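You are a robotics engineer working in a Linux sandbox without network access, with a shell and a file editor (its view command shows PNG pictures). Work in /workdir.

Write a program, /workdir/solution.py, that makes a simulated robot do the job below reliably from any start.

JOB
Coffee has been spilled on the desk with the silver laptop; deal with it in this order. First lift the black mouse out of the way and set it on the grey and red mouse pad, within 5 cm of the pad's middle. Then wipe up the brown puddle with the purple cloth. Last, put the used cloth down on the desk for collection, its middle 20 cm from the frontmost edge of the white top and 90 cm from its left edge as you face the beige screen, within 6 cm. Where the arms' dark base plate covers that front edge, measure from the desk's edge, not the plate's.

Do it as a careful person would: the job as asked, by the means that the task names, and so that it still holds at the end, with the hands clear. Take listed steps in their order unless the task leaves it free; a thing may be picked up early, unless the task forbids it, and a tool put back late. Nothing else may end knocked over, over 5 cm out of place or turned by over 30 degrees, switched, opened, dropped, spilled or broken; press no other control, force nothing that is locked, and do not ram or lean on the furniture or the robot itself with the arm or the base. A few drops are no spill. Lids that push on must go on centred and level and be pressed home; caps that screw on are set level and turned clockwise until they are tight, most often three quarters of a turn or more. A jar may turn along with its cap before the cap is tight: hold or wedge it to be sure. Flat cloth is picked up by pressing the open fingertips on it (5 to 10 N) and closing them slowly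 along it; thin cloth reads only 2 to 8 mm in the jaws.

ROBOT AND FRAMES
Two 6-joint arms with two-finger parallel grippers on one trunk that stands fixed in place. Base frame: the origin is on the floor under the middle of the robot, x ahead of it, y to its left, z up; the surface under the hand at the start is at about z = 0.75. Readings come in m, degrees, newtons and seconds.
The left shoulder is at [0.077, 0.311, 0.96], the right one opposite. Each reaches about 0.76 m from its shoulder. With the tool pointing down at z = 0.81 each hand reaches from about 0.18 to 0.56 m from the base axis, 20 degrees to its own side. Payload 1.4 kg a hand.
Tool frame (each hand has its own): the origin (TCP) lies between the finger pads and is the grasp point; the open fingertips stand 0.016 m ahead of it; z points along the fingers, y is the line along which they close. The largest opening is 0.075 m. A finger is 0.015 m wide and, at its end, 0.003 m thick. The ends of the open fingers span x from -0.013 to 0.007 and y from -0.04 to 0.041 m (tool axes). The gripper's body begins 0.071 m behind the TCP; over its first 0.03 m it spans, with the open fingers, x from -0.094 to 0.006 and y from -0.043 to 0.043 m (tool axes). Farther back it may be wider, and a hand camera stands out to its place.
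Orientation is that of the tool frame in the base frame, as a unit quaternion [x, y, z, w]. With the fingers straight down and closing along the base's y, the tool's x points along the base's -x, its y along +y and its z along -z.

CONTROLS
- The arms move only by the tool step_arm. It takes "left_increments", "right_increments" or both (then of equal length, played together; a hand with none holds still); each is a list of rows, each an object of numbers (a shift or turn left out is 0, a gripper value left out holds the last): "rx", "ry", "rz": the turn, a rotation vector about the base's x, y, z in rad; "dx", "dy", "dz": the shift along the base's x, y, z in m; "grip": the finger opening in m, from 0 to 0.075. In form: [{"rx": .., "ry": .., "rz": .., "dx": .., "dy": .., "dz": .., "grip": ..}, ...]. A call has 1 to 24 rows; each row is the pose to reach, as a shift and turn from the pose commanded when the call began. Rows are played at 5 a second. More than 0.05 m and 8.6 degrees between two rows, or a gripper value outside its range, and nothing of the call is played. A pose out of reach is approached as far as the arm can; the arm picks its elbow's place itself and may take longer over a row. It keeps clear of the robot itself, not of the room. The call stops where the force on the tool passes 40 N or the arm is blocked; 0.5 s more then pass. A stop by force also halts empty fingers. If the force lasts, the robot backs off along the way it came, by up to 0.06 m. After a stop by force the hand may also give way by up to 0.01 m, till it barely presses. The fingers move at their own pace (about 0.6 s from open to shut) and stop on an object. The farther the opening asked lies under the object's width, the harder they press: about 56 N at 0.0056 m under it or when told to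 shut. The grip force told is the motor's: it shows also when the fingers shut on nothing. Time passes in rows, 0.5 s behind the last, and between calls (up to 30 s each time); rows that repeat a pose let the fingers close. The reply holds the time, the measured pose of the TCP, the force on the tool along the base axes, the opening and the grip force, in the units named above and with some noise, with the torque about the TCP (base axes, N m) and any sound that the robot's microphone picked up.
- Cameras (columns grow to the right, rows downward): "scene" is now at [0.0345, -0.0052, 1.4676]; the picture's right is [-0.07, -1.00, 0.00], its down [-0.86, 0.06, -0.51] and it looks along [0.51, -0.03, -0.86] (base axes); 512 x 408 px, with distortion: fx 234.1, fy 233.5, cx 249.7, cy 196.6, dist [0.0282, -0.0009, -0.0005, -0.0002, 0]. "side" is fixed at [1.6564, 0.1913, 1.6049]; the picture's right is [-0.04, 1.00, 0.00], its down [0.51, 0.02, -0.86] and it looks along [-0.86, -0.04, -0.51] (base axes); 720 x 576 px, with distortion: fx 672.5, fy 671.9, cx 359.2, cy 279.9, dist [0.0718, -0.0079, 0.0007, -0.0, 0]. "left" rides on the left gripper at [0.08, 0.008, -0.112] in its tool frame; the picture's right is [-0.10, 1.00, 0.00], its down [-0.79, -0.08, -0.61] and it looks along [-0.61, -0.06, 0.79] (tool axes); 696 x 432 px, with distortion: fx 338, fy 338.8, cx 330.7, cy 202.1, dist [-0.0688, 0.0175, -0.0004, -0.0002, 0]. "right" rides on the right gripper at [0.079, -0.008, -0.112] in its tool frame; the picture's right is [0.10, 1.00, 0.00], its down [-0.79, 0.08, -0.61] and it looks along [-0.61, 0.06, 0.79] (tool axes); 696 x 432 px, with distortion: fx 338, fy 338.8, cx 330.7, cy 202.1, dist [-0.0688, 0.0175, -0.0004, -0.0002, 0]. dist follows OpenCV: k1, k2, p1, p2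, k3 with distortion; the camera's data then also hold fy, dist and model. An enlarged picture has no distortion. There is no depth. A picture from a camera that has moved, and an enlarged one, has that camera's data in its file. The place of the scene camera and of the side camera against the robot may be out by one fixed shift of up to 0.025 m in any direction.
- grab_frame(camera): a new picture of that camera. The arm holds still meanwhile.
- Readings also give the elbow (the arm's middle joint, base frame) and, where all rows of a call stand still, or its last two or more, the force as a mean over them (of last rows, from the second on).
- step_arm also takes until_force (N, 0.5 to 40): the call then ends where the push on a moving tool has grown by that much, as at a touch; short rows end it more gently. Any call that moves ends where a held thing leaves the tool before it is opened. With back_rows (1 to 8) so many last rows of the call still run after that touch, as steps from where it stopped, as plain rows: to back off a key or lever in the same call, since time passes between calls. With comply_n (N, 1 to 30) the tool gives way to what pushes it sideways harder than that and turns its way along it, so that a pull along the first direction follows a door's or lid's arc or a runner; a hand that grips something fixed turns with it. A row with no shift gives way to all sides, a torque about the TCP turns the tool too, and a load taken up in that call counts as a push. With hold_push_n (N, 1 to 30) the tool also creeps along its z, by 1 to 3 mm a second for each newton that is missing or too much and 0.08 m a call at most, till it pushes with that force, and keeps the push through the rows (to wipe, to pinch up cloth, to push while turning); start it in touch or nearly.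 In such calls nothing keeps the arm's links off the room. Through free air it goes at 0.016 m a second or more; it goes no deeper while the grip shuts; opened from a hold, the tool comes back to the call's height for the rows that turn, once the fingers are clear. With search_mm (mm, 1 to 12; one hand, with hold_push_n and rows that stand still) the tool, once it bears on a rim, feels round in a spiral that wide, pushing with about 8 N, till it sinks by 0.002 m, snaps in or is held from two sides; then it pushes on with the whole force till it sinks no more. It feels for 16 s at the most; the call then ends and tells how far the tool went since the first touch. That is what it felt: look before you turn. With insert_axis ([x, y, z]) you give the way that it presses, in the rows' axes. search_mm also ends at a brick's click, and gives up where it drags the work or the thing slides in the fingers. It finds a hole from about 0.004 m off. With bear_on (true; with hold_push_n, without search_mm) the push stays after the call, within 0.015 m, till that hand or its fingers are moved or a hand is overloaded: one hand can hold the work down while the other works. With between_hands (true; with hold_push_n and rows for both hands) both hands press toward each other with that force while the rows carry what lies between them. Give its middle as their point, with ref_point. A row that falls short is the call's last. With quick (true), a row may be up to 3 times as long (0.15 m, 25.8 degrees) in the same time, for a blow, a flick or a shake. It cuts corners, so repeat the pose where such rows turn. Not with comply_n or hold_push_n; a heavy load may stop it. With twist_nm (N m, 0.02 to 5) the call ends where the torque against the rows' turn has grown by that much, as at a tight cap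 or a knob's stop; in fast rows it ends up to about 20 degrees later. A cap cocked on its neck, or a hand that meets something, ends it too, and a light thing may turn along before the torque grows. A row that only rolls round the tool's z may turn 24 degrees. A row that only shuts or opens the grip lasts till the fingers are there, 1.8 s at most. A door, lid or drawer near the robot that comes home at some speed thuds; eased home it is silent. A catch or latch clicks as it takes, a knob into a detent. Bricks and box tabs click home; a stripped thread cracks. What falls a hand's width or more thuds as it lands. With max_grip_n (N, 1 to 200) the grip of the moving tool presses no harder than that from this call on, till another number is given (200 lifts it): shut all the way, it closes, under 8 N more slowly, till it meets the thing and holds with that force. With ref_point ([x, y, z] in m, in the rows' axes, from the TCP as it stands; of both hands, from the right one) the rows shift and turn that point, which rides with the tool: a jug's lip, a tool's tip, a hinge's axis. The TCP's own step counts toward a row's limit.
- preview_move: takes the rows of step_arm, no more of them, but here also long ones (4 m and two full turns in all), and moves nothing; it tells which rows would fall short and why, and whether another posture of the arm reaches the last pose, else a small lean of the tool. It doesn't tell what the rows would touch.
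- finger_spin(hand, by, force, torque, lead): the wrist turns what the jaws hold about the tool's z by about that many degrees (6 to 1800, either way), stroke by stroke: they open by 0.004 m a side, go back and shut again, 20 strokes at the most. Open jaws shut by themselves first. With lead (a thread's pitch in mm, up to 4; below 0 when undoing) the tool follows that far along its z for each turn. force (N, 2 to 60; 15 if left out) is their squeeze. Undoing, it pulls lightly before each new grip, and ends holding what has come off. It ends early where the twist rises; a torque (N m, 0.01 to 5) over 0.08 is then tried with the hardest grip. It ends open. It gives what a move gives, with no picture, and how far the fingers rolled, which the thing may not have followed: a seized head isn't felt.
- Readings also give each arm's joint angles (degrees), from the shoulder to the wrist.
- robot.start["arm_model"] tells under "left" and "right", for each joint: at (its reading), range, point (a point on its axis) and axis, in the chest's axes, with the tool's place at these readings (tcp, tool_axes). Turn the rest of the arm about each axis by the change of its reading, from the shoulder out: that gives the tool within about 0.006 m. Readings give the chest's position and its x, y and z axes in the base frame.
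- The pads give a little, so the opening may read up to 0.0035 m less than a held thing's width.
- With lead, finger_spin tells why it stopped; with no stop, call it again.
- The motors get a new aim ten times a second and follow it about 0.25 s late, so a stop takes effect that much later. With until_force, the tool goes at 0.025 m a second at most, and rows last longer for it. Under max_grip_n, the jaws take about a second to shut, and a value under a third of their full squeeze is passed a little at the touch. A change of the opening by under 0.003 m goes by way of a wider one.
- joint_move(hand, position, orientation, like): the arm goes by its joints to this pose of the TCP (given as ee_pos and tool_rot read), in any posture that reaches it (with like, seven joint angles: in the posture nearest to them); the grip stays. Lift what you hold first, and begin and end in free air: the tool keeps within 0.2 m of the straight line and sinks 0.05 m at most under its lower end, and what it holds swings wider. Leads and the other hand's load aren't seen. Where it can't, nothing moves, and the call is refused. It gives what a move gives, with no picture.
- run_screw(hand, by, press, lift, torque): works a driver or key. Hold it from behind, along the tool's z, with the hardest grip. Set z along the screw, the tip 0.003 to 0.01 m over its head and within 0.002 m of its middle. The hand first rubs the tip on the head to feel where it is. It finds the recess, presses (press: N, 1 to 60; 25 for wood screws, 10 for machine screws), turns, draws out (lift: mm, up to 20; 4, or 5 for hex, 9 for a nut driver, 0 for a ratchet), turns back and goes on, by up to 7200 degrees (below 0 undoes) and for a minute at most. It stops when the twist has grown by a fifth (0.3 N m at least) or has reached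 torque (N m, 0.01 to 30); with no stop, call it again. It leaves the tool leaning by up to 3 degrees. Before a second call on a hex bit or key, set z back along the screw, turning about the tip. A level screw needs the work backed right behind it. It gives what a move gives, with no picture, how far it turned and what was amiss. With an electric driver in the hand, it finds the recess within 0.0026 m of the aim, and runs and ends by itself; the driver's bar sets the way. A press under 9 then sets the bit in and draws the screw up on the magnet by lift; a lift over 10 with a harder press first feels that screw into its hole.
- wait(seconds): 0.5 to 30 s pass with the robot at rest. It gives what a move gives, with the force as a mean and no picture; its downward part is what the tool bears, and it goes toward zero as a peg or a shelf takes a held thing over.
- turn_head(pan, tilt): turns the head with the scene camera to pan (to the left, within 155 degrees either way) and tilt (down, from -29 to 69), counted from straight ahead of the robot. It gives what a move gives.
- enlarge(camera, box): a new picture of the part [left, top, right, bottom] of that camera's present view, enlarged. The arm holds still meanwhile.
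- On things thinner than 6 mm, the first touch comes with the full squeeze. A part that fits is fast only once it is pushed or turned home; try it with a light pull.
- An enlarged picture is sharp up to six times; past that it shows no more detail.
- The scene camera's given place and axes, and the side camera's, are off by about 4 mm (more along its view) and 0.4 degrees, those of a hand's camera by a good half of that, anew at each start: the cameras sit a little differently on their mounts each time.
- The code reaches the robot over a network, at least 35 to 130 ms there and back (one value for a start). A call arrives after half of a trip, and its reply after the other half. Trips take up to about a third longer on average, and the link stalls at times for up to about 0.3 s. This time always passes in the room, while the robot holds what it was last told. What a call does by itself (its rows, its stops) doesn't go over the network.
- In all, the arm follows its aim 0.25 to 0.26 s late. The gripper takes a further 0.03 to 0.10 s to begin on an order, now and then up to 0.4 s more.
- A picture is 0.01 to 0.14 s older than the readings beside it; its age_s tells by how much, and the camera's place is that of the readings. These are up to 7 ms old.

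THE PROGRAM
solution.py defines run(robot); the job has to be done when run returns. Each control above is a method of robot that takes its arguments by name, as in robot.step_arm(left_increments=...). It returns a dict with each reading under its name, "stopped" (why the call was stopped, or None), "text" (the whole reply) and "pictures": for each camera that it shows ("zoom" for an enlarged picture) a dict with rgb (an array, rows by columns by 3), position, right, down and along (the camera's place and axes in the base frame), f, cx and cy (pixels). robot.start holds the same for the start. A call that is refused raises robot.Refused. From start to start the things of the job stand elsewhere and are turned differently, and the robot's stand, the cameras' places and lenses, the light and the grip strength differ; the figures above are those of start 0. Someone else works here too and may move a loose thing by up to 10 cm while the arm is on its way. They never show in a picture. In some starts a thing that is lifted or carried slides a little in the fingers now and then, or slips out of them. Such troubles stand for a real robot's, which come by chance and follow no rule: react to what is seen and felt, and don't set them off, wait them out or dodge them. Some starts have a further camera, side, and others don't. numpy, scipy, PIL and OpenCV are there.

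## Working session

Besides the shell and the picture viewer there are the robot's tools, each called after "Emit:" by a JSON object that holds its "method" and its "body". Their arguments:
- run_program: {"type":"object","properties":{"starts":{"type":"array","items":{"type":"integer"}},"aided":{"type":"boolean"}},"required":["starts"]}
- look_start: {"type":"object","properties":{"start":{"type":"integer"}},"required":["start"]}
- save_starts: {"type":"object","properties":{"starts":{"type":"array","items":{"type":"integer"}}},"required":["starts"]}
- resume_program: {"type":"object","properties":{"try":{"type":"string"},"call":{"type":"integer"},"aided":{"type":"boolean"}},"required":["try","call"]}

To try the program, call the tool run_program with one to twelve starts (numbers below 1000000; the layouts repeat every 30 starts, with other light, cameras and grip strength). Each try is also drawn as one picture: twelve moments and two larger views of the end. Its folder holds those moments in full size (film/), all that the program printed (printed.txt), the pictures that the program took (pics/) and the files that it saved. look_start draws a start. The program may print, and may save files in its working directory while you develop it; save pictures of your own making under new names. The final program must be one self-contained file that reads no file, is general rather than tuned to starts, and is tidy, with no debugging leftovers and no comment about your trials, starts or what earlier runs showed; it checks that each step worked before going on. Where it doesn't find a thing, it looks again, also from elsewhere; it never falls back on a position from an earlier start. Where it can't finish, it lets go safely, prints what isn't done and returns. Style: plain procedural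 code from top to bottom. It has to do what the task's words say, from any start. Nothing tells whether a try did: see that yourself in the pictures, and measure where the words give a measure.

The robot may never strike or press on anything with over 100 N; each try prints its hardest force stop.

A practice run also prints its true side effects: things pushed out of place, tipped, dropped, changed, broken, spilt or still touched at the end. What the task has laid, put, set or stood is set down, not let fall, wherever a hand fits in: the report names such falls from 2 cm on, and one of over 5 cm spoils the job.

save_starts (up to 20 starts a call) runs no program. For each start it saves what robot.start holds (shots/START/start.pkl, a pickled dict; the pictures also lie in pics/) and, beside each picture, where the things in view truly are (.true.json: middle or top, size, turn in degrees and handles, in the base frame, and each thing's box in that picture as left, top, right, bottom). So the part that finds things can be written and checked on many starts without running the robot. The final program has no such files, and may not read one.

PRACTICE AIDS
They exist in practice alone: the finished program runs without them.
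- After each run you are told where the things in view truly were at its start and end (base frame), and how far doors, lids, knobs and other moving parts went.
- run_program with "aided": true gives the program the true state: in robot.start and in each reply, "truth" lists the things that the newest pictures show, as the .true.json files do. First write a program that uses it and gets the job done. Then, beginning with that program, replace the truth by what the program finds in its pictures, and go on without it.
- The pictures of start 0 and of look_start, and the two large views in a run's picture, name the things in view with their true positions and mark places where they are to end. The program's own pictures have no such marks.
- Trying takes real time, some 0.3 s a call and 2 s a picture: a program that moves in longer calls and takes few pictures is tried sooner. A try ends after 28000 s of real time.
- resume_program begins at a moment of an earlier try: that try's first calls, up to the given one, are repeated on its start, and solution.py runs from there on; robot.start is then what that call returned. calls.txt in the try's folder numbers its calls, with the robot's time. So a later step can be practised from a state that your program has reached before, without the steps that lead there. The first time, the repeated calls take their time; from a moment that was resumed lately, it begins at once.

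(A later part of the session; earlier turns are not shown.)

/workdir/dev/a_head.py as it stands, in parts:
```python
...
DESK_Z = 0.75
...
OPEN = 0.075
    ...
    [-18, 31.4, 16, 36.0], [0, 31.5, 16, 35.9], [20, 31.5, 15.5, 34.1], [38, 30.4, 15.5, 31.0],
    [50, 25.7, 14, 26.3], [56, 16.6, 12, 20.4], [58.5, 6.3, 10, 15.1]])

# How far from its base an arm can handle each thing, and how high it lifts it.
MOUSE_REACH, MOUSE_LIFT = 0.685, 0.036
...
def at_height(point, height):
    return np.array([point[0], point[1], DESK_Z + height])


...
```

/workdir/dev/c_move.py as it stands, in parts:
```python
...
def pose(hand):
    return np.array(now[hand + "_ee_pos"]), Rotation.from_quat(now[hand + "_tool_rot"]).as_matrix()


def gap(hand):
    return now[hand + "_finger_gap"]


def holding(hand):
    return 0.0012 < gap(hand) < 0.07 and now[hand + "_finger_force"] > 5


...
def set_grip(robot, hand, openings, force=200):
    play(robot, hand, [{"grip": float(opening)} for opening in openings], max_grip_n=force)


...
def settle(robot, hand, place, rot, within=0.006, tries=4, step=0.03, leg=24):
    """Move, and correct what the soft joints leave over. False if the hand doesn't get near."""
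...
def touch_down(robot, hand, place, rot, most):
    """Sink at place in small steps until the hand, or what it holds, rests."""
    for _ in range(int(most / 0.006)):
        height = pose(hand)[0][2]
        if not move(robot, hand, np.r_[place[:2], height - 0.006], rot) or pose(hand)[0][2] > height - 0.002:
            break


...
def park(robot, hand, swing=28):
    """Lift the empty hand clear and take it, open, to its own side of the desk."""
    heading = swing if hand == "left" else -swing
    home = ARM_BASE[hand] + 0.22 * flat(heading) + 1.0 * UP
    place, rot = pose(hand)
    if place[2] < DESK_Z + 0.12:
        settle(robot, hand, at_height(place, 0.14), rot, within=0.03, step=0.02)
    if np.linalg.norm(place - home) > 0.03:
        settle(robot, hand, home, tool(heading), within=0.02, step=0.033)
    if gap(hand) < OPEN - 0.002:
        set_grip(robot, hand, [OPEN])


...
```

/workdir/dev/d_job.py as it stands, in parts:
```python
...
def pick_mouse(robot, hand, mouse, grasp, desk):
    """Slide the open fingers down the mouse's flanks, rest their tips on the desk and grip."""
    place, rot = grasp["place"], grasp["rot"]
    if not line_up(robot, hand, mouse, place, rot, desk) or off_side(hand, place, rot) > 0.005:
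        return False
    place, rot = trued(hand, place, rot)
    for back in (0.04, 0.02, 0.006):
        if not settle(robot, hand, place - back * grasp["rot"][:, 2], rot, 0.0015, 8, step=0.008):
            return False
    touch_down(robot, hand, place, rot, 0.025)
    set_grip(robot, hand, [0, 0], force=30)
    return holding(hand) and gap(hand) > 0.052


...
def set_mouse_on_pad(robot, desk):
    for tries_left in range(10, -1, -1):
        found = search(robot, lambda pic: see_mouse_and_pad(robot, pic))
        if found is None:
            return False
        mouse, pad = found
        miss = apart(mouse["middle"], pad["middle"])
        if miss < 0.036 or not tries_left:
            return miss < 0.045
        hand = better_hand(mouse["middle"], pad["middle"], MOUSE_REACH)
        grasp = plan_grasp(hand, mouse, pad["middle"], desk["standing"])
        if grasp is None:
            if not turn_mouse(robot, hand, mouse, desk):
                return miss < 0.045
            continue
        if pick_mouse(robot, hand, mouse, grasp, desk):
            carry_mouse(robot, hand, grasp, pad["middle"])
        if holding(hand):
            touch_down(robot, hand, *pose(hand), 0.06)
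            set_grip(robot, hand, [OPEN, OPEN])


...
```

```bash
cd /workdir/dev; cat build.sh; cat trace.py; cat faults.py; cat only_mouse.py; cat ev.sh
```

```text
#!/bin/bash
# build.sh [extra files...]
cd /workdir/dev; (cat a_head.py; echo; cat b_see.py; echo; cat c_move.py d_job.py "$@") > ../solution.py; python3 -m py_compile ../solution.py && rm -rf ../__pycache__; wc -l ../solution.py


# ---- DEV TRACE
import functools as _ft, time as _tm
np.set_printoptions(precision=4,suppress=True,linewidth=220)
def _log(*a):
    with open('log.txt','a') as f: print(*a,file=f)
def _short(v):
    if isinstance(v,dict): return {k:_short(x) for k,x in v.items() if k not in('cells','rot')} if 'rgb' not in v else 'pic'
    if isinstance(v,np.ndarray): return v.round(4).tolist() if v.size<=6 else ('rot' if v.shape==(3,3) else f'{len(v)}pts@{v.mean(0).round(3).tolist() if len(v) else None}')
    if isinstance(v,(list,tuple)): return [_short(x) for x in v]
    if isinstance(v,(float,np.floating)): return round(float(v),4)
    if isinstance(v,(str,int,bool,np.bool_,type(None))): return v
    return '.'
def _wrap(n,pre=False):
    f=globals()[n]
    def g(*a,**k):
        if pre: _log('>>',n,_short(a[1:]))
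        t=_tm.process_time();r=f(*a,**k);_log('<<' if pre else '  =',n,_short(r),f'{_tm.process_time()-t:.1f}s');return r
    globals()[n]=g
for _n in [n for n in globals() if n.startswith('find_')]+['cloth_still_there','plan_grasp']: _wrap(_n)
for _n in 'turn_mouse pick_mouse carry_mouse pick_cloth lay_cloth rub touch_down press'.split(): _wrap(_n,True)
_aim=[None]
_move=move
def move(robot,hand,place,rot,*a,**k):
    _aim[0]=(place,rot);r=_move(robot,hand,place,rot,*a,**k);_aim[0]=None;return r
_play=play
def play(robot,hand,rows,**o):
    r=_play(robot,hand,rows,**o);p,R=pose(hand)
    extra=[l for l in now['text'].split('\n') if not any(l.startswith(k) for k in('time_s','left_','right_','chest','head','left joints','right joints'))]
    e='' if _aim[0] is None else f"e={((p-_aim[0][0])*1000).round(1)} lat={(p-_aim[0][0])@_aim[0][1][:,1]*1000:.1f} er={np.degrees(Rotation.from_matrix(R@_aim[0][1].T).magnitude()):.1f}"
    _log(f"    {now['time_s']} {hand[0]} n={len(rows)} p={p.round(3)} {e} tilt={np.degrees(np.arccos(-R[2,2])):.0f} F={now[hand+'_force']} gap={gap(hand)} gf={now[hand+'_finger_force']}",now['stopped'] or '',extra or '')
    return r
import json as _js
_play2=play
def play(robot,hand,rows,**o):
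    r=_play2(robot,hand,rows,**o)
    with open('arm.jsonl','a') as f: print(_js.dumps(dict(h=hand,n=len(rows),last=rows[-1],odd=bool(now['stopped'] or 'out of reach' in now['text']),p=now[hand+'_ee_pos'],r=now[hand+'_tool_rot'],q=now[hand+'_joint angles'],F=now[hand+'_force'],M=now[hand+'_moment'],gap=gap(hand),p0=robot.start[hand+'_ee_pos'],r0=robot.start[hand+'_tool_rot'],F0=robot.start[hand+'_force'])),file=f)
    return r

_fds=fit_dark_shape
def fit_dark_shape(*a):
    r=_fds(*a)
    if len(r[0])==4: _log('  = hand_fit',_short(r))
    return r

_F={}
def _once(k):
    if _F.get(k): 
        _F[k]=False;_log('!! FAULT',k);return True
    return False
def _drop(robot,hand,force):
    set_grip(robot,hand,[OPEN,OPEN],force)
    p,R=pose(hand); move(robot,hand,p+0.03*UP,R)
    set_grip(robot,hand,[0,0,0],force)
_cm=carry_mouse
def carry_mouse(robot,hand,grasp,goal):
    if _once('mouse_drop'):
        s,R=pose(hand); settle(robot,hand,s+0.025*UP,R,0.004,step=0.012)
        move(robot,hand,at_height(s+0.35*(goal-s)-0.02*outward(hand,goal),s[2]-DESK_Z+0.025),R,step=0.02)
        _drop(robot,hand,30)
        _log('gap after drop',gap(hand),holding(hand)); return
    _cm(robot,hand,grasp,goal)
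_smp=see_mouse_and_pad
def see_mouse_and_pad(robot,pic):
    r=_smp(robot,pic)
    if r is not None and _once('mouse_stale'):
        r[0]['middle']=r[0]['middle']+_F['shift']
    return r
_fc=find_cloth
def find_cloth(pic):
    r=_fc(pic)
    if r is not None and _once('cloth_stale'):
        r['middle']=r['middle']+_F['shift']; r['cells']=np.roll(r['cells'],(_F['shift'][:2]/0.002).astype(int),(0,1))
    return r
_rub=rub
def rub(robot,hand,wet,pad):
    if _once('cloth_drop_before'): _drop(robot,hand,200)
    r=_rub(robot,hand,wet,pad)
    if r and _once('cloth_drop_after'): _drop(robot,hand,200)
    return r
_ruc=rub_until_clean
def rub_until_clean(robot,hand,puddle,pad):
    r=_ruc(robot,hand,puddle,pad)
    if r and _once('cloth_drop_end'): _drop(robot,hand,200)
    return r
_run=run
def run(robot):
    k=int(abs(robot.start['left_ee_pos'][0])*1e4)%2
    if k: _F.update(mouse_stale=1,shift=np.array([-0.04,0.05,0]),cloth_drop_before=1,cloth_drop_end=1)
    else: _F.update(mouse_drop=1,cloth_stale=1,shift=np.array([-0.04,0.05,0]),cloth_drop_after=1,cloth_drop_end=1)
    print('faults',list(_F))
    _run(robot)
def wipe_up_coffee(robot, puddle, spot): return None

for d in runs/$1_*; do echo "$d mouse:$(grep -c '>> pick_mouse' $d/log.txt) nudge:$(grep -c '>> turn_mouse' $d/log.txt) cloth:$(grep -c '>> pick_cloth' $d/log.txt) rub:$(grep -c '>> rub' $d/log.txt) | $(grep -o "find_[a-z_]* None\|still_there False\|heard[^']*\|left the tool\|blocked\|out of reach" $d/log.txt | grep -v find_desk | sort | uniq -c | tr -s ' \n' ' ')"; done
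```

```bash
cd /workdir/dev; python3 - <<'E'
import re
a=open('a_head.py').read()
a=a.replace('''    [50, 25.7, 14, 26.3], [56, 16.6, 12, 20.4], [58.5, 6.3, 10, 15.1]])
''','''    [50, 25.7, 14, 26.3], [56, 16.6, 12, 20.4], [58.5, 6.3, 10, 15.1]])
MOUSE_GRIP = 0.051  # narrow enough to hold it, yet the jaws don't snap shut over its buttons if it slips
''')
open('a_head.py','w').write(a)
c=open('c_move.py').read()
old='''    if place[2] < DESK_Z + 0.12:
        settle(robot, hand, at_height(place, 0.14), rot, within=0.03, step=0.02)
'''
new='''    for _ in range(3):
        if place[2] > DESK_Z + 0.12 or settle(robot, hand, at_height(place, 0.14), rot, within=0.03, step=0.02):
            break
'''
assert old in c; open('c_move.py','w').write(c.replace(old,new))
d=open('d_job.py').read()
old='''    set_grip(robot, hand, [0, 0], force=30)
    return holding(hand) and gap(hand) > 0.052
'''
new='''    set_grip(robot, hand, [MOUSE_GRIP, MOUSE_GRIP], force=30)
    return holding(hand) and gap(hand) > MOUSE_GRIP + 0.002
'''
assert old in d; d=d.replace(old,new)
old='''            touch_down(robot, hand, *pose(hand), 0.06)
            set_grip(robot, hand, [OPEN, OPEN])
'''
new='''            touch_down(robot, hand, *pose(hand), 0.06)
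        set_grip(robot, hand, [OPEN, OPEN])
'''
assert old in d; d=d.replace(old,new)
d=d.replace("for tries_left in range(10, -1, -1):","for tries_left in range(14, -1, -1):")
open('d_job.py','w').write(d)
E
./build.sh trace.py only_mouse.py
```

```text
1072 ../solution.py
```

Emit:
{"method": "run_program", "body": {"starts": [82,85,112,115,142,145,300,301,302,303,304,305]}}

```text
start 82: the program ran to its end; ended at 57 s after 45 calls; force stops 0; side effects: none; picture: runs/022_start82/film.png
truly, at the start (base frame, m): mouse middle [0.679, 0.14, 0.768], turned -79.0 degrees; mouse pad middle [0.593, -0.104, 0.751], its own corners [[0.488, 0.023, 0.752], [0.488, -0.23, 0.752], [0.699, -0.23, 0.752], [0.699, 0.022, 0.752]], 100% lying open; purple cloth middle [0.622, -0.383, 0.757], its own corners [[0.722, -0.468, 0.752], [0.724, -0.463, 0.755], [0.723, -0.459, 0.759], [0.71, -0.468, 0.763]], 26% lying open; desk front strip top [0.246, 0.245, 0.75], turned -90.0 degrees; USB stick middle [0.45, 0.644, 0.754], turned 0.0 degrees; surface cleaner bottle trigger middle [0.641, 0.671, 0.93], turned to -0.0 degrees (shut 0.0, open 20.0); surface cleaner bottle middle [0.63, 0.7, 0.862], turned 110.0 degrees
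truly, at the end (base frame, m): mouse middle [0.595, -0.101, 0.77], turned -131.0 degrees; mouse pad middle [0.593, -0.104, 0.751], its own corners [[0.489, 0.022, 0.752], [0.488, -0.23, 0.752], [0.698, -0.23, 0.752], [0.698, 0.022, 0.752]], 100% lying open; purple cloth middle [0.622, -0.383, 0.757], its own corners [[0.722, -0.468, 0.752], [0.724, -0.463, 0.755], [0.723, -0.459, 0.759], [0.71, -0.468, 0.763]], 26% lying open; desk front strip top [0.246, 0.245, 0.75], turned -90.0 degrees; USB stick middle [0.45, 0.644, 0.754], turned 0.0 degrees
truly, parts that move: surface cleaner bottle trigger turns from 0 (shut) to 20 (open) degrees: -0 at the start, -0 to -0 on the way, -0 at the end; right mouse button turns from 0 (shut) to 2 (open) degrees: -0 at the start, -0 to -0 on the way, -0 at the end; scroll wheel turns from 0 (shut) to 360 (open) degrees: 0 at the start, 0 to 0 on the way, 0 at the end; left mouse button turns from 0 (shut) to 2 (open) degrees: -0 at the start, -0 to -0 on the way, -0 at the end; laptop lid turns from 0 (shut) to 130 (open) degrees: -0 at the start, -0 to -0 on the way, -0 at the end
Not done: the coffee is not all wiped up, and the cloth may not be at the collection spot.

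start 85: the program ran to its end; ended at 52 s after 44 calls; force stops 0; side effects: none; picture: runs/022_start85/film.png
truly, at the start (base frame, m): mouse middle [0.619, 0.205, 0.768], turned 84.0 degrees; mouse pad middle [0.643, -0.054, 0.751], its own corners [[0.538, 0.073, 0.752], [0.538, -0.18, 0.752], [0.749, -0.18, 0.752], [0.749, 0.072, 0.752]], 100% lying open; purple cloth middle [0.672, -0.333, 0.757], its own corners [[0.772, -0.418, 0.752], [0.774, -0.413, 0.755], [0.773, -0.409, 0.759], [0.76, -0.418, 0.763]], 26% lying open; desk front strip top [0.296, 0.295, 0.75], turned -90.0 degrees; USB stick middle [0.5, 0.694, 0.754], turned 0.0 degrees
truly, at the end (base frame, m): mouse middle [0.652, -0.054, 0.77], turned 59.0 degrees; mouse pad middle [0.643, -0.054, 0.751], its own corners [[0.538, 0.073, 0.752], [0.538, -0.18, 0.752], [0.749, -0.18, 0.752], [0.749, 0.072, 0.752]], 100% lying open; purple cloth middle [0.672, -0.333, 0.757], its own corners [[0.772, -0.418, 0.752], [0.774, -0.413, 0.755], [0.773, -0.409, 0.759], [0.76, -0.418, 0.763]], 26% lying open; desk front strip top [0.296, 0.295, 0.75], turned -90.0 degrees
truly, parts that move: right mouse button turns from 0 (shut) to 2 (open) degrees: -0 at the start, -0 to -0 on the way, -0 at the end; scroll wheel turns from 0 (shut) to 360 (open) degrees: 0 at the start, 0 to 0 on the way, 0 at the end; left mouse button turns from 0 (shut) to 2 (open) degrees: -0 at the start, -0 to -0 on the way, -0 at the end; laptop lid turns from 0 (shut) to 130 (open) degrees: -0 at the start, -0 to -0 on the way, -0 at the end
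Not done: the coffee is not all wiped up, and the cloth may not be at the collection spot.

start 112: the program ran to its end; ended at 57 s after 44 calls; force stops 0; side effects: none; picture: runs/022_start112/film.png
truly, at the start (base frame, m): mouse middle [0.679, 0.14, 0.768], turned -79.0 degrees; mouse pad middle [0.593, -0.104, 0.751], its own corners [[0.488, 0.023, 0.752], [0.488, -0.23, 0.752], [0.699, -0.23, 0.752], [0.699, 0.022, 0.752]], 100% lying open; purple cloth middle [0.622, -0.383, 0.757], its own corners [[0.722, -0.468, 0.752], [0.724, -0.463, 0.755], [0.723, -0.459, 0.759], [0.71, -0.468, 0.763]], 26% lying open; desk front strip top [0.246, 0.245, 0.75], turned -90.0 degrees; USB stick middle [0.45, 0.644, 0.754], turned 0.0 degrees; surface cleaner bottle trigger middle [0.641, 0.671, 0.93], turned to -0.0 degrees (shut 0.0, open 20.0); surface cleaner bottle middle [0.63, 0.7, 0.862], turned 110.0 degrees
truly, at the end (base frame, m): mouse middle [0.6, -0.102, 0.77], turned -129.0 degrees; mouse pad middle [0.593, -0.104, 0.751], its own corners [[0.488, 0.023, 0.752], [0.488, -0.23, 0.752], [0.699, -0.23, 0.752], [0.699, 0.022, 0.752]], 100% lying open; purple cloth middle [0.622, -0.383, 0.757], its own corners [[0.722, -0.468, 0.752], [0.724, -0.463, 0.755], [0.723, -0.459, 0.759], [0.71, -0.468, 0.763]], 26% lying open; desk front strip top [0.246, 0.245, 0.75], turned -90.0 degrees; USB stick middle [0.45, 0.644, 0.754], turned 0.0 degrees
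truly, parts that move: surface cleaner bottle trigger turns from 0 (shut) to 20 (open) degrees: -0 at the start, -0 to -0 on the way, -0 at the end; right mouse button turns from 0 (shut) to 2 (open) degrees: -0 at the start, -0 to -0 on the way, -0 at the end; scroll wheel turns from 0 (shut) to 360 (open) degrees: 0 at the start, 0 to 0 on the way, 0 at the end; left mouse button turns from 0 (shut) to 2 (open) degrees: -0 at the start, -0 to -0 on the way, -0 at the end; laptop lid turns from 0 (shut) to 130 (open) degrees: -0 at the start, -0 to -0 on the way, -0 at the end
Not done: the coffee is not all wiped up, and the cloth may not be at the collection spot.

start 115: the program ran to its end; ended at 52 s after 41 calls; force stops 0; side effects: none; picture: runs/022_start115/film.png
truly, at the start (base frame, m): mouse middle [0.619, 0.205, 0.768], turned 84.0 degrees; mouse pad middle [0.643, -0.054, 0.751], its own corners [[0.538, 0.073, 0.752], [0.538, -0.18, 0.752], [0.749, -0.18, 0.752], [0.749, 0.072, 0.752]], 100% lying open; purple cloth middle [0.672, -0.333, 0.757], its own corners [[0.772, -0.418, 0.752], [0.774, -0.413, 0.755], [0.773, -0.409, 0.759], [0.76, -0.418, 0.763]], 26% lying open; desk front strip top [0.296, 0.295, 0.75], turned -90.0 degrees; USB stick middle [0.5, 0.694, 0.754], turned 0.0 degrees
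truly, at the end (base frame, m): mouse middle [0.648, -0.053, 0.77], turned 58.0 degrees; mouse pad middle [0.643, -0.054, 0.751], its own corners [[0.538, 0.073, 0.752], [0.538, -0.18, 0.752], [0.749, -0.18, 0.752], [0.749, 0.072, 0.752]], 100% lying open; purple cloth middle [0.672, -0.333, 0.757], its own corners [[0.772, -0.418, 0.752], [0.774, -0.413, 0.755], [0.773, -0.409, 0.759], [0.76, -0.418, 0.763]], 26% lying open; desk front strip top [0.296, 0.295, 0.75], turned -90.0 degrees
truly, parts that move: right mouse button turns from 0 (shut) to 2 (open) degrees: -0 at the start, -0 to -0 on the way, -0 at the end; scroll wheel turns from 0 (shut) to 360 (open) degrees: 0 at the start, 0 to 0 on the way, 0 at the end; left mouse button turns from 0 (shut) to 2 (open) degrees: -0 at the start, -0 to -0 on the way, -0 at the end; laptop lid turns from 0 (shut) to 130 (open) degrees: -0 at the start, -0 to -0 on the way, -0 at the end
Not done: the coffee is not all wiped up, and the cloth may not be at the collection spot.

start 142: the program ran to its end; ended at 58 s after 49 calls; force stops 0; side effects: none; picture: runs/022_start142/film.png
truly, at the start (base frame, m): mouse middle [0.679, 0.14, 0.768], turned -79.0 degrees; mouse pad middle [0.593, -0.104, 0.751], its own corners [[0.488, 0.023, 0.752], [0.488, -0.23, 0.752], [0.699, -0.23, 0.752], [0.699, 0.022, 0.752]], 100% lying open; purple cloth middle [0.622, -0.383, 0.757], its own corners [[0.722, -0.468, 0.752], [0.724, -0.463, 0.755], [0.723, -0.459, 0.759], [0.71, -0.468, 0.763]], 26% lying open; desk front strip top [0.246, 0.245, 0.75], turned -90.0 degrees; USB stick middle [0.45, 0.644, 0.754], turned 0.0 degrees; surface cleaner bottle trigger middle [0.641, 0.671,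 0.93], turned to -0.0 degrees (shut 0.0, open 20.0); surface cleaner bottle middle [0.63, 0.7, 0.862], turned 110.0 degrees
truly, at the end (base frame, m): mouse middle [0.597, -0.104, 0.77], turned -131.0 degrees; mouse pad middle [0.593, -0.104, 0.751], its own corners [[0.488, 0.023, 0.752], [0.488, -0.23, 0.752], [0.699, -0.23, 0.752], [0.699, 0.022, 0.752]], 100% lying open; purple cloth middle [0.622, -0.383, 0.757], its own corners [[0.722, -0.468, 0.752], [0.724, -0.463, 0.755], [0.723, -0.459, 0.759], [0.71, -0.468, 0.763]], 26% lying open; desk front strip top [0.246, 0.245, 0.75], turned -90.0 degrees; USB stick middle [0.45, 0.644, 0.754], turned 0.0 degrees
truly, parts that move: surface cleaner bottle trigger turns from 0 (shut) to 20 (open) degrees: -0 at the start, -0 to -0 on the way, -0 at the end; right mouse button turns from 0 (shut) to 2 (open) degrees: -0 at the start, -0 to -0 on the way, -0 at the end; scroll wheel turns from 0 (shut) to 360 (open) degrees: 0 at the start, 0 to 0 on the way, 0 at the end; left mouse button turns from 0 (shut) to 2 (open) degrees: -0 at the start, -0 to -0 on the way, -0 at the end; laptop lid turns from 0 (shut) to 130 (open) degrees: -0 at the start, -0 to -0 on the way, -0 at the end
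Not done: the coffee is not all wiped up, and the cloth may not be at the collection spot.

start 145: the program ran to its end; ended at 55 s after 41 calls; force stops 0; side effects: none; picture: runs/022_start145/film.png
truly, at the start (base frame, m): mouse middle [0.619, 0.205, 0.768], turned 84.0 degrees; mouse pad middle [0.643, -0.054, 0.751], its own corners [[0.538, 0.073, 0.752], [0.538, -0.18, 0.752], [0.749, -0.18, 0.752], [0.749, 0.072, 0.752]], 100% lying open; purple cloth middle [0.672, -0.333, 0.757], its own corners [[0.772, -0.418, 0.752], [0.774, -0.413, 0.755], [0.773, -0.409, 0.759], [0.76, -0.418, 0.763]], 26% lying open; desk front strip top [0.296, 0.295, 0.75], turned -90.0 degrees; USB stick middle [0.5, 0.694, 0.754], turned 0.0 degrees; left mouse button middle [0.586, 0.195, 0.774], turned to -0.0 degrees (shut 0.0, open 2.0)
truly, at the end (base frame, m): mouse middle [0.646, -0.055, 0.77], turned 58.0 degrees; mouse pad middle [0.643, -0.054, 0.751], its own corners [[0.538, 0.073, 0.752], [0.538, -0.18, 0.752], [0.749, -0.18, 0.752], [0.749, 0.072, 0.752]], 100% lying open; purple cloth middle [0.672, -0.333, 0.757], its own corners [[0.772, -0.418, 0.752], [0.774, -0.413, 0.755], [0.773, -0.409, 0.759], [0.76, -0.418, 0.763]], 26% lying open; desk front strip top [0.296, 0.295, 0.75], turned -90.0 degrees
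truly, parts that move: left mouse button turns from 0 (shut) to 2 (open) degrees: -0 at the start, -0 to -0 on the way, -0 at the end; right mouse button turns from 0 (shut) to 2 (open) degrees: -0 at the start, -0 to -0 on the way, -0 at the end; scroll wheel turns from 0 (shut) to 360 (open) degrees: 0 at the start, 0 to 0 on the way, 0 at the end; laptop lid turns from 0 (shut) to 130 (open) degrees: -0 at the start, -0 to -0 on the way, -0 at the end
Not done: the coffee is not all wiped up, and the cloth may not be at the collection spot.

start 300: the program ran to its end; ended at 61 s after 50 calls; force stops 0; side effects: none; picture: runs/022_start300/film.png
truly, at the start (base frame, m): mouse middle [0.6, 0.266, 0.768], turned 156.0 degrees; mouse pad middle [0.643, -0.054, 0.751], its own corners [[0.538, 0.073, 0.752], [0.538, -0.18, 0.752], [0.749, -0.18, 0.752], [0.749, 0.072, 0.752]], 100% lying open; purple cloth middle [0.672, -0.333, 0.757], its own corners [[0.772, -0.418, 0.752], [0.774, -0.413, 0.755], [0.773, -0.409, 0.759], [0.76, -0.418, 0.763]], 26% lying open; desk front strip top [0.296, 0.295, 0.75], turned -90.0 degrees; USB stick middle [0.5, 0.694, 0.754], turned 0.0 degrees; right mouse button middle [0.574, 0.243, 0.773], turned to -0.0 degrees (shut 0.0, open 2.0); surface cleaner bottle trigger middle [0.691, 0.721, 0.93], turned to -0.0 degrees (shut 0.0, open 20.0); scroll wheel middle [0.588, 0.238, 0.774], turned to 0.0 degrees (shut 0.0, open 360.0); left mouse button middle [0.599, 0.232, 0.774], turned to -0.0 degrees (shut 0.0, open 2.0); surface cleaner bottle middle [0.68, 0.75, 0.862], turned 110.0 degrees
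truly, at the end (base frame, m): mouse middle [0.645, -0.05, 0.773], turned 60.0 degrees; mouse pad middle [0.643, -0.054, 0.751], its own corners [[0.538, 0.073, 0.752], [0.538, -0.18, 0.752], [0.749, -0.18, 0.752], [0.749, 0.072, 0.752]], 100% lying open; purple cloth middle [0.672, -0.333, 0.757], its own corners [[0.772, -0.418, 0.752], [0.774, -0.413, 0.755], [0.773, -0.409, 0.759], [0.76, -0.418, 0.763]], 26% lying open; desk front strip top [0.296, 0.295, 0.75], turned -90.0 degrees
truly, parts that move: right mouse button turns from 0 (shut) to 2 (open) degrees: -0 at the start, -0 to -0 on the way, -0 at the end; surface cleaner bottle trigger turns from 0 (shut) to 20 (open) degrees: -0 at the start, -0 to -0 on the way, -0 at the end; scroll wheel turns from 0 (shut) to 360 (open) degrees: 0 at the start, 0 to 0 on the way, 0 at the end; left mouse button turns from 0 (shut) to 2 (open) degrees: -0 at the start, -0 to -0 on the way, -0 at the end; laptop lid turns from 0 (shut) to 130 (open) degrees: -0 at the start, -0 to -0 on the way, -0 at the end
Not done: the coffee is not all wiped up, and the cloth may not be at the collection spot.

start 301: the program ran to its end; ended at 63 s after 47 calls; force stops 0; side effects: none; picture: runs/022_start301/film.png
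truly, at the start (base frame, m): mouse middle [0.554, 0.248, 0.768], turned -169.0 degrees; mouse pad middle [0.643, -0.104, 0.751], its own corners [[0.538, 0.023, 0.752], [0.538, -0.23, 0.752], [0.749, -0.23, 0.752], [0.749, 0.022, 0.752]], 100% lying open; purple cloth middle [0.672, -0.383, 0.757], its own corners [[0.772, -0.468, 0.752], [0.774, -0.463, 0.755], [0.773, -0.459, 0.759], [0.76, -0.468, 0.763]], 26% lying open; desk front strip top [0.296, 0.245, 0.75], turned -90.0 degrees; USB stick middle [0.5, 0.644, 0.754], turned 0.0 degrees; right mouse button middle [0.545, 0.214, 0.773], turned to -0.0 degrees (shut 0.0, open 2.0); scroll wheel middle [0.56, 0.217, 0.774], turned to 0.0 degrees (shut 0.0, open 360.0); left mouse button middle [0.573, 0.219, 0.774], turned to -0.0 degrees (shut 0.0, open 2.0)
truly, at the end (base frame, m): mouse middle [0.636, -0.097, 0.77], turned -122.0 degrees; mouse pad middle [0.643, -0.104, 0.751], its own corners [[0.538, 0.022, 0.752], [0.538, -0.23, 0.752], [0.749, -0.23, 0.752], [0.749, 0.022, 0.752]], 100% lying open; purple cloth middle [0.672, -0.383, 0.757], its own corners [[0.772, -0.468, 0.752], [0.774, -0.463, 0.755], [0.773, -0.459, 0.759], [0.76, -0.468, 0.763]], 26% lying open; desk front strip top [0.296, 0.245, 0.75], turned -90.0 degrees; USB stick middle [0.5, 0.644, 0.754], turned 0.0 degrees
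truly, parts that move: right mouse button turns from 0 (shut) to 2 (open) degrees: -0 at the start, -0 to -0 on the way, -0 at the end; scroll wheel turns from 0 (shut) to 360 (open) degrees: 0 at the start, 0 to 0 on the way, -0 at the end; left mouse button turns from 0 (shut) to 2 (open) degrees: -0 at the start, -0 to -0 on the way, -0 at the end; surface cleaner bottle trigger turns from 0 (shut) to 20 (open) degrees: -0 at the start, -0 to -0 on the way, -0 at the end; laptop lid turns from 0 (shut) to 130 (open) degrees: -0 at the start, -0 to -0 on the way, -0 at the end
Not done: the coffee is not all wiped up, and the cloth may not be at the collection spot.

start 302: the program ran to its end; ended at 77 s after 56 calls; force stops 0; side effects: none; picture: runs/022_start302/film.png
truly, at the start (base frame, m): mouse middle [0.656, 0.222, 0.768], turned 28.0 degrees; mouse pad middle [0.593, -0.054, 0.751], its own corners [[0.488, 0.073, 0.752], [0.488, -0.18, 0.752], [0.699, -0.18, 0.752], [0.699, 0.072, 0.752]], 100% lying open; purple cloth middle [0.622, -0.333, 0.757], its own corners [[0.722, -0.418, 0.752], [0.724, -0.413, 0.755], [0.723, -0.409, 0.759], [0.71, -0.418, 0.763]], 26% lying open; desk front strip top [0.246, 0.295, 0.75], turned -90.0 degrees; USB stick middle [0.45, 0.694, 0.754], turned 0.0 degrees
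truly, at the end (base frame, m): mouse middle [0.591, -0.064, 0.77], turned 62.0 degrees; mouse pad middle [0.593, -0.054, 0.751], its own corners [[0.488, 0.073, 0.752], [0.488, -0.18, 0.752], [0.699, -0.18, 0.752], [0.699, 0.072, 0.752]], 100% lying open; purple cloth middle [0.622, -0.333, 0.757], its own corners [[0.722, -0.418, 0.752], [0.724, -0.413, 0.755], [0.723, -0.409, 0.759], [0.71, -0.418, 0.763]], 26% lying open; desk front strip top [0.246, 0.295, 0.75], turned -90.0 degrees; USB stick middle [0.45, 0.694, 0.754], turned 0.0 degrees
truly, parts that move: left mouse button turns from 0 (shut) to 2 (open) degrees: -0 at the start, -0 to -0 on the way, -0 at the end; scroll wheel turns from 0 (shut) to 360 (open) degrees: 0 at the start, 0 to 0 on the way, -0 at the end; right mouse button turns from 0 (shut) to 2 (open) degrees: -0 at the start, -0 to -0 on the way, -0 at the end; laptop lid turns from 0 (shut) to 130 (open) degrees: -0 at the start, -0 to -0 on the way, -0 at the end; surface cleaner bottle trigger turns from 0 (shut) to 20 (open) degrees: -0 at the start, -0 to -0 on the way, -0 at the end
Not done: the coffee is not all wiped up, and the cloth may not be at the collection spot.

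start 303: the program ran to its end; ended at 52 s after 43 calls; force stops 0; side effects: none; picture: runs/022_start303/film.png
truly, at the start (base frame, m): mouse middle [0.651, 0.13, 0.768], turned -100.0 degrees; mouse pad middle [0.593, -0.054, 0.751], its own corners [[0.488, 0.073, 0.752], [0.488, -0.18, 0.752], [0.699, -0.18, 0.752], [0.699, 0.072, 0.752]], 100% lying open; purple cloth middle [0.622, -0.333, 0.757], its own corners [[0.722, -0.418, 0.752], [0.724, -0.413, 0.755], [0.723, -0.409, 0.759], [0.71, -0.418, 0.763]], 26% lying open; desk front strip top [0.246, 0.295, 0.75], turned -90.0 degrees; USB stick middle [0.45, 0.694, 0.754], turned 0.0 degrees; surface cleaner bottle trigger middle [0.641, 0.721, 0.93], turned to -0.0 degrees (shut 0.0, open 20.0); surface cleaner bottle middle [0.63, 0.75, 0.862], turned 110.0 degrees; right mouse button middle [0.679, 0.11, 0.773], turned to -0.0 degrees (shut 0.0, open 2.0); scroll wheel middle [0.682, 0.124, 0.774], turned to 0.0 degrees (shut 0.0, open 360.0)
truly, at the end (base frame, m): mouse middle [0.602, -0.045, 0.77], turned -125.0 degrees; mouse pad middle [0.593, -0.054, 0.751], its own corners [[0.488, 0.073, 0.752], [0.488, -0.18, 0.752], [0.699, -0.18, 0.752], [0.699, 0.072, 0.752]], 100% lying open; purple cloth middle [0.622, -0.333, 0.757], its own corners [[0.722, -0.418, 0.752], [0.724, -0.413, 0.755], [0.723, -0.409, 0.759], [0.71, -0.418, 0.763]], 26% lying open; desk front strip top [0.246, 0.295, 0.75], turned -90.0 degrees; USB stick middle [0.45, 0.694, 0.754], turned 0.0 degrees
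truly, parts that move: surface cleaner bottle trigger turns from 0 (shut) to 20 (open) degrees: -0 at the start, -0 to -0 on the way, -0 at the end; right mouse button turns from 0 (shut) to 2 (open) degrees: -0 at the start, -0 to -0 on the way, -0 at the end; scroll wheel turns from 0 (shut) to 360 (open) degrees: 0 at the start, 0 to 0 on the way, 0 at the end; left mouse button turns from 0 (shut) to 2 (open) degrees: -0 at the start, -0 to -0 on the way, -0 at the end; laptop lid turns from 0 (shut) to 130 (open) degrees: -0 at the start, -0 to -0 on the way, -0 at the end
Not done: the coffee is not all wiped up, and the cloth may not be at the collection spot.

start 304: the program ran to its end; ended at 68 s after 52 calls; force stops 0; side effects: none; picture: runs/022_start304/film.png
truly, at the start (base frame, m): mouse middle [0.693, 0.055, 0.768], turned 30.0 degrees; mouse pad middle [0.594, -0.104, 0.751], its own corners [[0.609, 0.06, 0.752], [0.43, -0.119, 0.752], [0.579, -0.267, 0.752], [0.757, -0.089, 0.752]], 100% lying open; purple cloth middle [0.416, -0.322, 0.757], its own corners [[0.427, -0.453, 0.752], [0.432, -0.45, 0.755], [0.434, -0.447, 0.759], [0.419, -0.444, 0.763]], 26% lying open; desk front strip top [0.595, 0.388, 0.75], turned -135.0 degrees; left mouse button middle [0.666, 0.076, 0.774], turned to -0.0 degrees (shut 0.0, open 2.0); scroll wheel middle [0.678, 0.082, 0.774], turned to -0.0 degrees (shut 0.0, open 360.0); right mouse button middle [0.69, 0.09, 0.773], turned to -0.0 degrees (shut 0.0, open 2.0); pen cup middle [0.683, -0.451, 0.8], turned -135.0 degrees
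truly, at the end (base frame, m): mouse middle [0.596, -0.103, 0.77], turned 53.0 degrees; mouse pad middle [0.594, -0.104, 0.751], its own corners [[0.609, 0.059, 0.752], [0.43, -0.119, 0.752], [0.579, -0.267, 0.752], [0.757, -0.089, 0.752]], 100% lying open; purple cloth middle [0.416, -0.322, 0.757], its own corners [[0.427, -0.453, 0.752], [0.432, -0.45, 0.755], [0.434, -0.447, 0.759], [0.419, -0.444, 0.763]], 26% lying open; desk front strip top [0.595, 0.388, 0.75], turned -135.0 degrees
truly, parts that move: left mouse button turns from 0 (shut) to 2 (open) degrees: -0 at the start, -0 to -0 on the way, -0 at the end; scroll wheel turns from 0 (shut) to 360 (open) degrees: -0 at the start, -0 to -0 on the way, -0 at the end; right mouse button turns from 0 (shut) to 2 (open) degrees: -0 at the start, -0 to -0 on the way, -0 at the end; laptop lid turns from 0 (shut) to 130 (open) degrees: -0 at the start, -0 to -0 on the way, -0 at the end
Not done: the coffee is not all wiped up, and the cloth may not be at the collection spot.

start 305: the program ran to its end; ended at 86 s after 66 calls; force stops 0; side effects: none; picture: runs/022_start305/film.png
truly, at the start (base frame, m): mouse middle [0.69, 0.159, 0.768], turned -42.0 degrees; mouse pad middle [0.593, -0.104, 0.751], its own corners [[0.488, 0.023, 0.752], [0.488, -0.23, 0.752], [0.699, -0.23, 0.752], [0.699, 0.022, 0.752]], 100% lying open; purple cloth middle [0.622, -0.383, 0.757], its own corners [[0.722, -0.468, 0.752], [0.724, -0.463, 0.755], [0.723, -0.459, 0.759], [0.71, -0.468, 0.763]], 26% lying open; desk front strip top [0.246, 0.245, 0.75], turned -90.0 degrees; USB stick middle [0.45, 0.644, 0.754], turned 0.0 degrees; surface cleaner bottle trigger middle [0.641,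 0.671, 0.93], turned to -0.0 degrees (shut 0.0, open 20.0); surface cleaner bottle middle [0.63, 0.7, 0.862], turned 110.0 degrees
truly, at the end (base frame, m): mouse middle [0.595, -0.098, 0.77], turned -126.0 degrees; mouse pad middle [0.593, -0.104, 0.751], its own corners [[0.488, 0.023, 0.752], [0.488, -0.23, 0.752], [0.699, -0.23, 0.752], [0.699, 0.022, 0.752]], 100% lying open; purple cloth middle [0.622, -0.383, 0.757], its own corners [[0.722, -0.468, 0.752], [0.724, -0.463, 0.755], [0.723, -0.459, 0.759], [0.71, -0.468, 0.763]], 26% lying open; desk front strip top [0.246, 0.245, 0.75], turned -90.0 degrees; USB stick middle [0.45, 0.644, 0.754], turned 0.0 degrees
truly, parts that move: surface cleaner bottle trigger turns from 0 (shut) to 20 (open) degrees: -0 at the start, -0 to -0 on the way, -0 at the end; left mouse button turns from 0 (shut) to 2 (open) degrees: -0 at the start, -0 to -0 on the way, -0 at the end; scroll wheel turns from 0 (shut) to 360 (open) degrees: 0 at the start, 0 to 0 on the way, 0 at the end; right mouse button turns from 0 (shut) to 2 (open) degrees: -0 at the start, -0 to -0 on the way, -0 at the end; laptop lid turns from 0 (shut) to 130 (open) degrees: -0 at the start, -0 to -0 on the way, -0 at the end
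Not done: the coffee is not all wiped up, and the cloth may not be at the collection spot.
```

```bash
cd /workdir; bash dev/ev.sh 022; for d in runs/022_*; do echo -n "$d "; grep -B1 '<< pick_mouse' $d/log.txt | head -1 | grep -o 'gap=.*' | tr '\n' ' '; grep -B1 '<< carry_mouse' $d/log.txt | head -1 | grep -o 'gap=.*'; done | cut -c1-200
```

```text
runs/022_start112 mouse:1 nudge:0 cloth:0 rub:0 |  1 find_mouse None 
runs/022_start115 mouse:1 nudge:0 cloth:0 rub:0 | 
runs/022_start142 mouse:1 nudge:0 cloth:0 rub:0 | 
runs/022_start145 mouse:1 nudge:0 cloth:0 rub:0 | 
runs/022_start300 mouse:1 nudge:0 cloth:0 rub:0 | 
runs/022_start301 mouse:1 nudge:0 cloth:0 rub:0 | 
runs/022_start302 mouse:2 nudge:0 cloth:0 rub:0 | 
runs/022_start303 mouse:1 nudge:0 cloth:0 rub:0 |  2 find_mouse None 
runs/022_start304 mouse:1 nudge:1 cloth:0 rub:0 | 
runs/022_start305 mouse:1 nudge:1 cloth:0 rub:0 | 
runs/022_start82 mouse:1 nudge:0 cloth:0 rub:0 | 
runs/022_start85 mouse:1 nudge:0 cloth:0 rub:0 | 
runs/022_start112 gap=0.0622 gf=26.2   gap=0.0617 gf=31.6  
runs/022_start115 gap=0.0611 gf=29.6   gap=0.0611 gf=29.3  
runs/022_start142 gap=0.0622 gf=26.5   gap=0.0622 gf=25.9  
runs/022_start145 gap=0.061 gf=28.4   gap=0.061 gf=28.0  
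runs/022_start300 gap=0.0606 gf=27.9   gap=0.0606 gf=27.9  
runs/022_start301 gap=0.06 gf=26.1   gap=0.0597 gf=31.6  
runs/022_start302 gap=0.0612 gf=29.3  
runs/022_start303 gap=0.0621 gf=26.5   gap=0.0621 gf=27.0  
runs/022_start304 gap=0.0603 gf=27.2   gap=0.0595 gf=26.1  
runs/022_start305 gap=0.0615 gf=27.6   gap=0.0615 gf=27.4  
runs/022_start82 gap=0.0622 gf=26.5   gap=0.0622 gf=26.2  
runs/022_start85 gap=0.0613 gf=29.6   gap=0.0613 gf=29.3  
```

```bash
cd /workdir; cut -c1-230 runs/022_start302/log.txt | sed -n 8,75p
```

```text
  = find_desk {'axis': 0.0664, 'spot': [0.3103, -0.0453, 0.75], 'standing': '165pts@[0.732, 0.876, 0.75]'} 0.4s
    15.3 l n=14 p=[0.254 0.401 0.992] e=[-0.5 -2.7 -7.9] lat=-2.1 er=1.0 tilt=1 F=[0.4, -0.4, -1.7] gap=0.0751 gf=0.1  
  = find_pad {'middle': [0.5938, -0.056, 0.75], 'axis': 90.0586} 0.2s
  = find_mouse_roughly [{'middle': [0.6402, 0.2187, 0.75], 'axis': 113.962}] 0.3s
  = find_mouse {'middle': [0.6557, 0.2202, 0.75], 'axis': 117.6299, 'score': 0.9375} 0.9s
  = plan_grasp {'place': [0.6515, 0.2282, 0.768], 'pitch': 45.0, 'along': -0.009} 0.0s
>> pick_mouse ['left', {'middle': [0.6557, 0.2202, 0.75], 'axis': 117.6299, 'score': 0.9375}, {'place': [0.6515, 0.2282, 0.768], 'pitch': 45.0, 'along': -0.009}, {'axis': 0.0664, 'spot': [0.3103, -0.0453, 0.75], 'standing': '165pt
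    24.1 l n=23 p=[0.608 0.317 0.839] e=[-0.2  7.   7.8] lat=3.1 er=0.3 tilt=45 F=[0.2, 0.6, -0.4] gap=0.0751 gf=0.1  
    25.0 l n=1 p=[0.612 0.31  0.835] e=[ 3.1 -0.1  4.3] lat=2.7 er=1.4 tilt=46 F=[2.2, 1.5, 1.9] gap=0.0751 gf=0.0  
  = find_room_edges 103pts@[0.008, 0.011, -0.03, 1.057] 0.0s
  = find_hand_tilt [0.0263, -0.0089, 0.0893] 0.0s
  = hand_fit [[-0.0094, 0.0025, 0.0026, 0.3158], 0.8611]
  = find_hand_shift [-0.0094, 0.0025, 0.0026] 0.1s
    27.4 l n=7 p=[0.632 0.265 0.795] e=[-7.8 -1.8 -1.5] lat=-7.9 er=0.4 tilt=46 F=[5.7, 1.5, -0.9] gap=0.0751 gf=0.0  
  = find_room_edges 100pts@[0.01, -0.031, 0.051, 1.099] 0.0s
  = find_hand_tilt [0.0308, -0.0098, 0.0911] 0.1s
  = hand_fit [[-0.0124, 0.0014, 0.0018, 0.4624], 0.8194]
  = find_hand_shift [-0.0124, 0.0014, 0.0018] 0.1s
<< pick_mouse False 0.3s
    28.7 l n=2 p=[0.631 0.265 0.794]  tilt=46 F=[-2.2, 0.5, 1.7] gap=0.0751 gf=0.0  
    30.3 l n=5 p=[0.611 0.262 0.871] e=[-20.3  -2.9 -18.9] lat=-19.4 er=1.4 tilt=45 F=[7.7, 2.1, -0.5] gap=0.0751 gf=0.0  
    35.3 l n=22 p=[0.26  0.401 1.012] e=[ 5.8 -2.1 12.2] lat=-4.5 er=1.3 tilt=1 F=[1.9, 0.2, 1.0] gap=0.0751 gf=0.0  
  = find_pad {'middle': [0.5938, -0.056, 0.75], 'axis': 90.0689} 0.2s
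  = find_mouse_roughly [{'middle': [0.6403, 0.2195, 0.75], 'axis': 112.6934}] 0.2s
  = find_mouse {'middle': [0.6557, 0.2202, 0.75], 'axis': 117.6757, 'score': 0.9444} 0.9s
  = plan_grasp {'place': [0.6474, 0.2362, 0.7718], 'pitch': 45.0, 'along': -0.018} 0.0s
>> pick_mouse ['left', {'middle': [0.6557, 0.2202, 0.75], 'axis': 117.6757, 'score': 0.9444}, {'place': [0.6474, 0.2362, 0.7718], 'pitch': 45.0, 'along': -0.018}, {'axis': 0.0664, 'spot': [0.3103, -0.0453, 0.75], 'standing': '165p
    42.1 l n=23 p=[0.59  0.317 0.837] e=[-8.3  2.2  2.7] lat=-6.0 er=1.7 tilt=44 F=[-9.9, -3.3, 0.9] gap=0.0751 gf=0.0  
    42.9 l n=1 p=[0.6   0.315 0.834] e=[ 0.9  0.3 -0. ] lat=1.0 er=0.5 tilt=46 F=[-5.9, -0.9, 0.3] gap=0.0751 gf=0.1  
  = find_room_edges 90pts@[-0.01, -0.007, -0.003, 1.096] 0.0s
  = find_hand_tilt [0.0183, -0.0122, 0.0945] 0.0s
  = hand_fit [[-0.0087, 0.0037, 0.0041, 2.2333], 0.875]
  = find_hand_shift [-0.0087, 0.0037, 0.0041] 0.1s
    45.3 l n=7 p=[0.634 0.272 0.802] e=[2.6 0.3 2.5] lat=2.7 er=0.9 tilt=46 F=[-13.6, -2.7, 0.7] gap=0.0751 gf=0.2  
  = find_room_edges 111pts@[-0.045, -0.031, -0.057, 1.073] 0.0s
  = find_hand_tilt [0.0205, -0.0138, 0.0976] 0.0s
  = hand_fit [[-0.0096, 0.0009, 0.0039, 0.2514], 0.8056]
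  = find_hand_shift [-0.0096, 0.0009, 0.0039] 0.1s
    46.6 l n=2 p=[0.642 0.258 0.795] e=[ 0.8 -0.6 -0.8] lat=0.4 er=0.5 tilt=46 F=[-9.8, -0.9, 1.2] gap=0.0751 gf=0.0  
    47.8 l n=3 p=[0.647 0.246 0.783] e=[-1.7 -0.7  1.2] lat=-1.7 er=0.2 tilt=46 F=[-8.7, -0.9, 2.1] gap=0.0751 gf=0.1  
    48.6 l n=1 p=[0.65  0.247 0.783] e=[ 1.3 -0.4  0.6] lat=1.1 er=0.1 tilt=46 F=[-11.3, -1.1, 1.1] gap=0.0751 gf=0.0  
    49.6 l n=2 p=[0.652 0.239 0.771] e=[-2.1  0.4 -0.7] lat=-1.8 er=0.5 tilt=46 F=[-6.1, 0.5, 2.0] gap=0.0751 gf=0.0  
    50.5 l n=1 p=[0.656 0.239 0.772] e=[ 1.1  0.  -0.3] lat=1.0 er=0.1 tilt=46 F=[2.4, 0.7, 0.4] gap=0.0751 gf=0.1  
>> touch_down ['left', [0.657, 0.2353, 0.7679], 'rot', 0.025]
    51.3 l n=1 p=[0.658 0.237 0.768] e=[1.  1.3 2.1] lat=1.6 er=0.3 tilt=46 F=[-3.9, 0.9, 1.3] gap=0.0751 gf=0.1  
    52.1 l n=1 p=[0.659 0.236 0.765] e=[2.2 0.2 3.5] lat=2.4 er=0.8 tilt=46 F=[-4.5, 1.2, 2.1] gap=0.0751 gf=0.0  
    53.1 l n=1 p=[0.659 0.236 0.765] e=[2.3 0.2 5.2] lat=2.6 er=0.4 tilt=46 F=[-13.2, 0.0, 4.8] gap=0.0751 gf=0.1  
<< touch_down None 0.0s
    54.6 l n=2 p=[0.66  0.234 0.764]  tilt=47 F=[-5.8, 1.3, 3.5] gap=0.0612 gf=29.8  
<< pick_mouse True 0.3s
>> carry_mouse ['left', {'place': [0.6474, 0.2362, 0.7718], 'pitch': 45.0, 'along': -0.018}, [0.5938, -0.056, 0.75]]
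    56.0 l n=4 p=[0.649 0.235 0.769] e=[-11.    0.1 -30.9] lat=-12.8 er=3.1 tilt=45 F=[9.7, 0.7, -4.2] gap=0.0612 gf=29.6  
    57.2 l n=3 p=[0.66  0.234 0.801] e=[ 0.5 -0.7  0.9] lat=0.3 er=0.8 tilt=46 F=[2.6, 1.1, -1.8] gap=0.0612 gf=29.6  
    58.9 l n=5 p=[0.629 0.142 0.793] e=[ 49.8 187.6  -7.6] lat=183.7 er=23.3 tilt=43 F=[-5.3, -0.2, -2.5] gap=0.0612 gf=29.3  
    60.7 l n=5 p=[0.607 0.05  0.805] e=[28.3 96.4  4.9] lat=95.9 er=11.8 tilt=43 F=[8.7, -4.5, -2.8] gap=0.0612 gf=29.3  
    62.4 l n=5 p=[ 0.584 -0.031  0.812] e=[ 5.7 15.2 11.6] lat=15.8 er=2.4 tilt=45 F=[0.4, -0.2, -0.4] gap=0.0612 gf=28.8  
    63.2 l n=1 p=[ 0.578 -0.045  0.799] e=[-0.9  0.8 -1.6] lat=0.2 er=0.3 tilt=45 F=[-11.4, 8.0, 0.5] gap=0.0612 gf=29.1  
    64.4 l n=3 p=[ 0.581 -0.047  0.778] e=[ 1.9 -0.8  1.8] lat=0.4 er=0.1 tilt=45 F=[-3.2, 2.1, 0.7] gap=0.0612 gf=29.3  
<< carry_mouse None 0.1s
>> touch_down ['left', [0.5807, -0.0468, 0.778], 'rot', 0.06]
    65.2 l n=1 p=[ 0.581 -0.047  0.774] e=[ 0.5 -0.2  1.8] lat=0.1 er=0.3 tilt=45 F=[-2.5, 1.7, 0.5] gap=0.0612 gf=29.6  
    66.1 l n=1 p=[ 0.583 -0.048  0.771] e=[ 2.1 -1.   2.9] lat=0.3 er=0.8 tilt=46 F=[2.4, -1.4, 1.6] gap=0.0612 gf=29.6  
    66.9 l n=1 p=[ 0.581 -0.047  0.762] e=[-0.1 -0.2 -2.7] lat=-0.2 er=0.1 tilt=45 F=[-4.5, 3.1, 1.9] gap=0.0612 gf=29.5  
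    67.7 l n=1 p=[ 0.581 -0.048  0.762] e=[ 0.6 -1.1  5.7] lat=-0.6 er=0.3 tilt=45 F=[-7.0, 5.1, 3.0] gap=0.0612 gf=29.2  
<< touch_down None 0.0s
    69.0 l n=2 p=[ 0.584 -0.05   0.764]  tilt=46 F=[-0.6, 0.1, 1.7] gap=0.0749 gf=0.1  
    71.0 l n=7 p=[ 0.582 -0.047  0.871] e=[ -2.2   3.3 -18.8] lat=1.5 er=1.6 tilt=45 F=[-2.9, 2.4, -3.8] gap=0.0749 gf=0.0  
    75.2 l n=18 p=[0.256 0.4   1.009] e=[ 1.4 -3.2  8.8] lat=-3.4 er=0.8 tilt=0 F=[-1.5, -2.5, -3.4] gap=0.0749 gf=0.0  
```

```bash
cd /workdir/dev; ./build.sh; cp ../solution.py final_candidate2.py; md5sum ../solution.py; awk 'length>120' ../solution.py; diff final_candidate1.py final_candidate2.py
```

```text
1025 ../solution.py
c5b3a6ccecd9684c2a6456486f7b4a3a  ../solution.py
33a34
> MOUSE_GRIP = 0.051  # narrow enough to hold it, yet the jaws don't snap shut over its buttons if it slips
657,658c658,660
<     if place[2] < DESK_Z + 0.12:
<         settle(robot, hand, at_height(place, 0.14), rot, within=0.03, step=0.02)
---
>     for _ in range(3):
>         if place[2] > DESK_Z + 0.12 or settle(robot, hand, at_height(place, 0.14), rot, within=0.03, step=0.02):
>             break
841,842c843,844
<     set_grip(robot, hand, [0, 0], force=30)
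<     return holding(hand) and gap(hand) > 0.052
---
>     set_grip(robot, hand, [MOUSE_GRIP, MOUSE_GRIP], force=30)
>     return holding(hand) and gap(hand) > MOUSE_GRIP + 0.002
856c858
<     for tries_left in range(10, -1, -1):
---
>     for tries_left in range(14, -1, -1):
874c876
<             set_grip(robot, hand, [OPEN, OPEN])
---
>         set_grip(robot, hand, [OPEN, OPEN])
```

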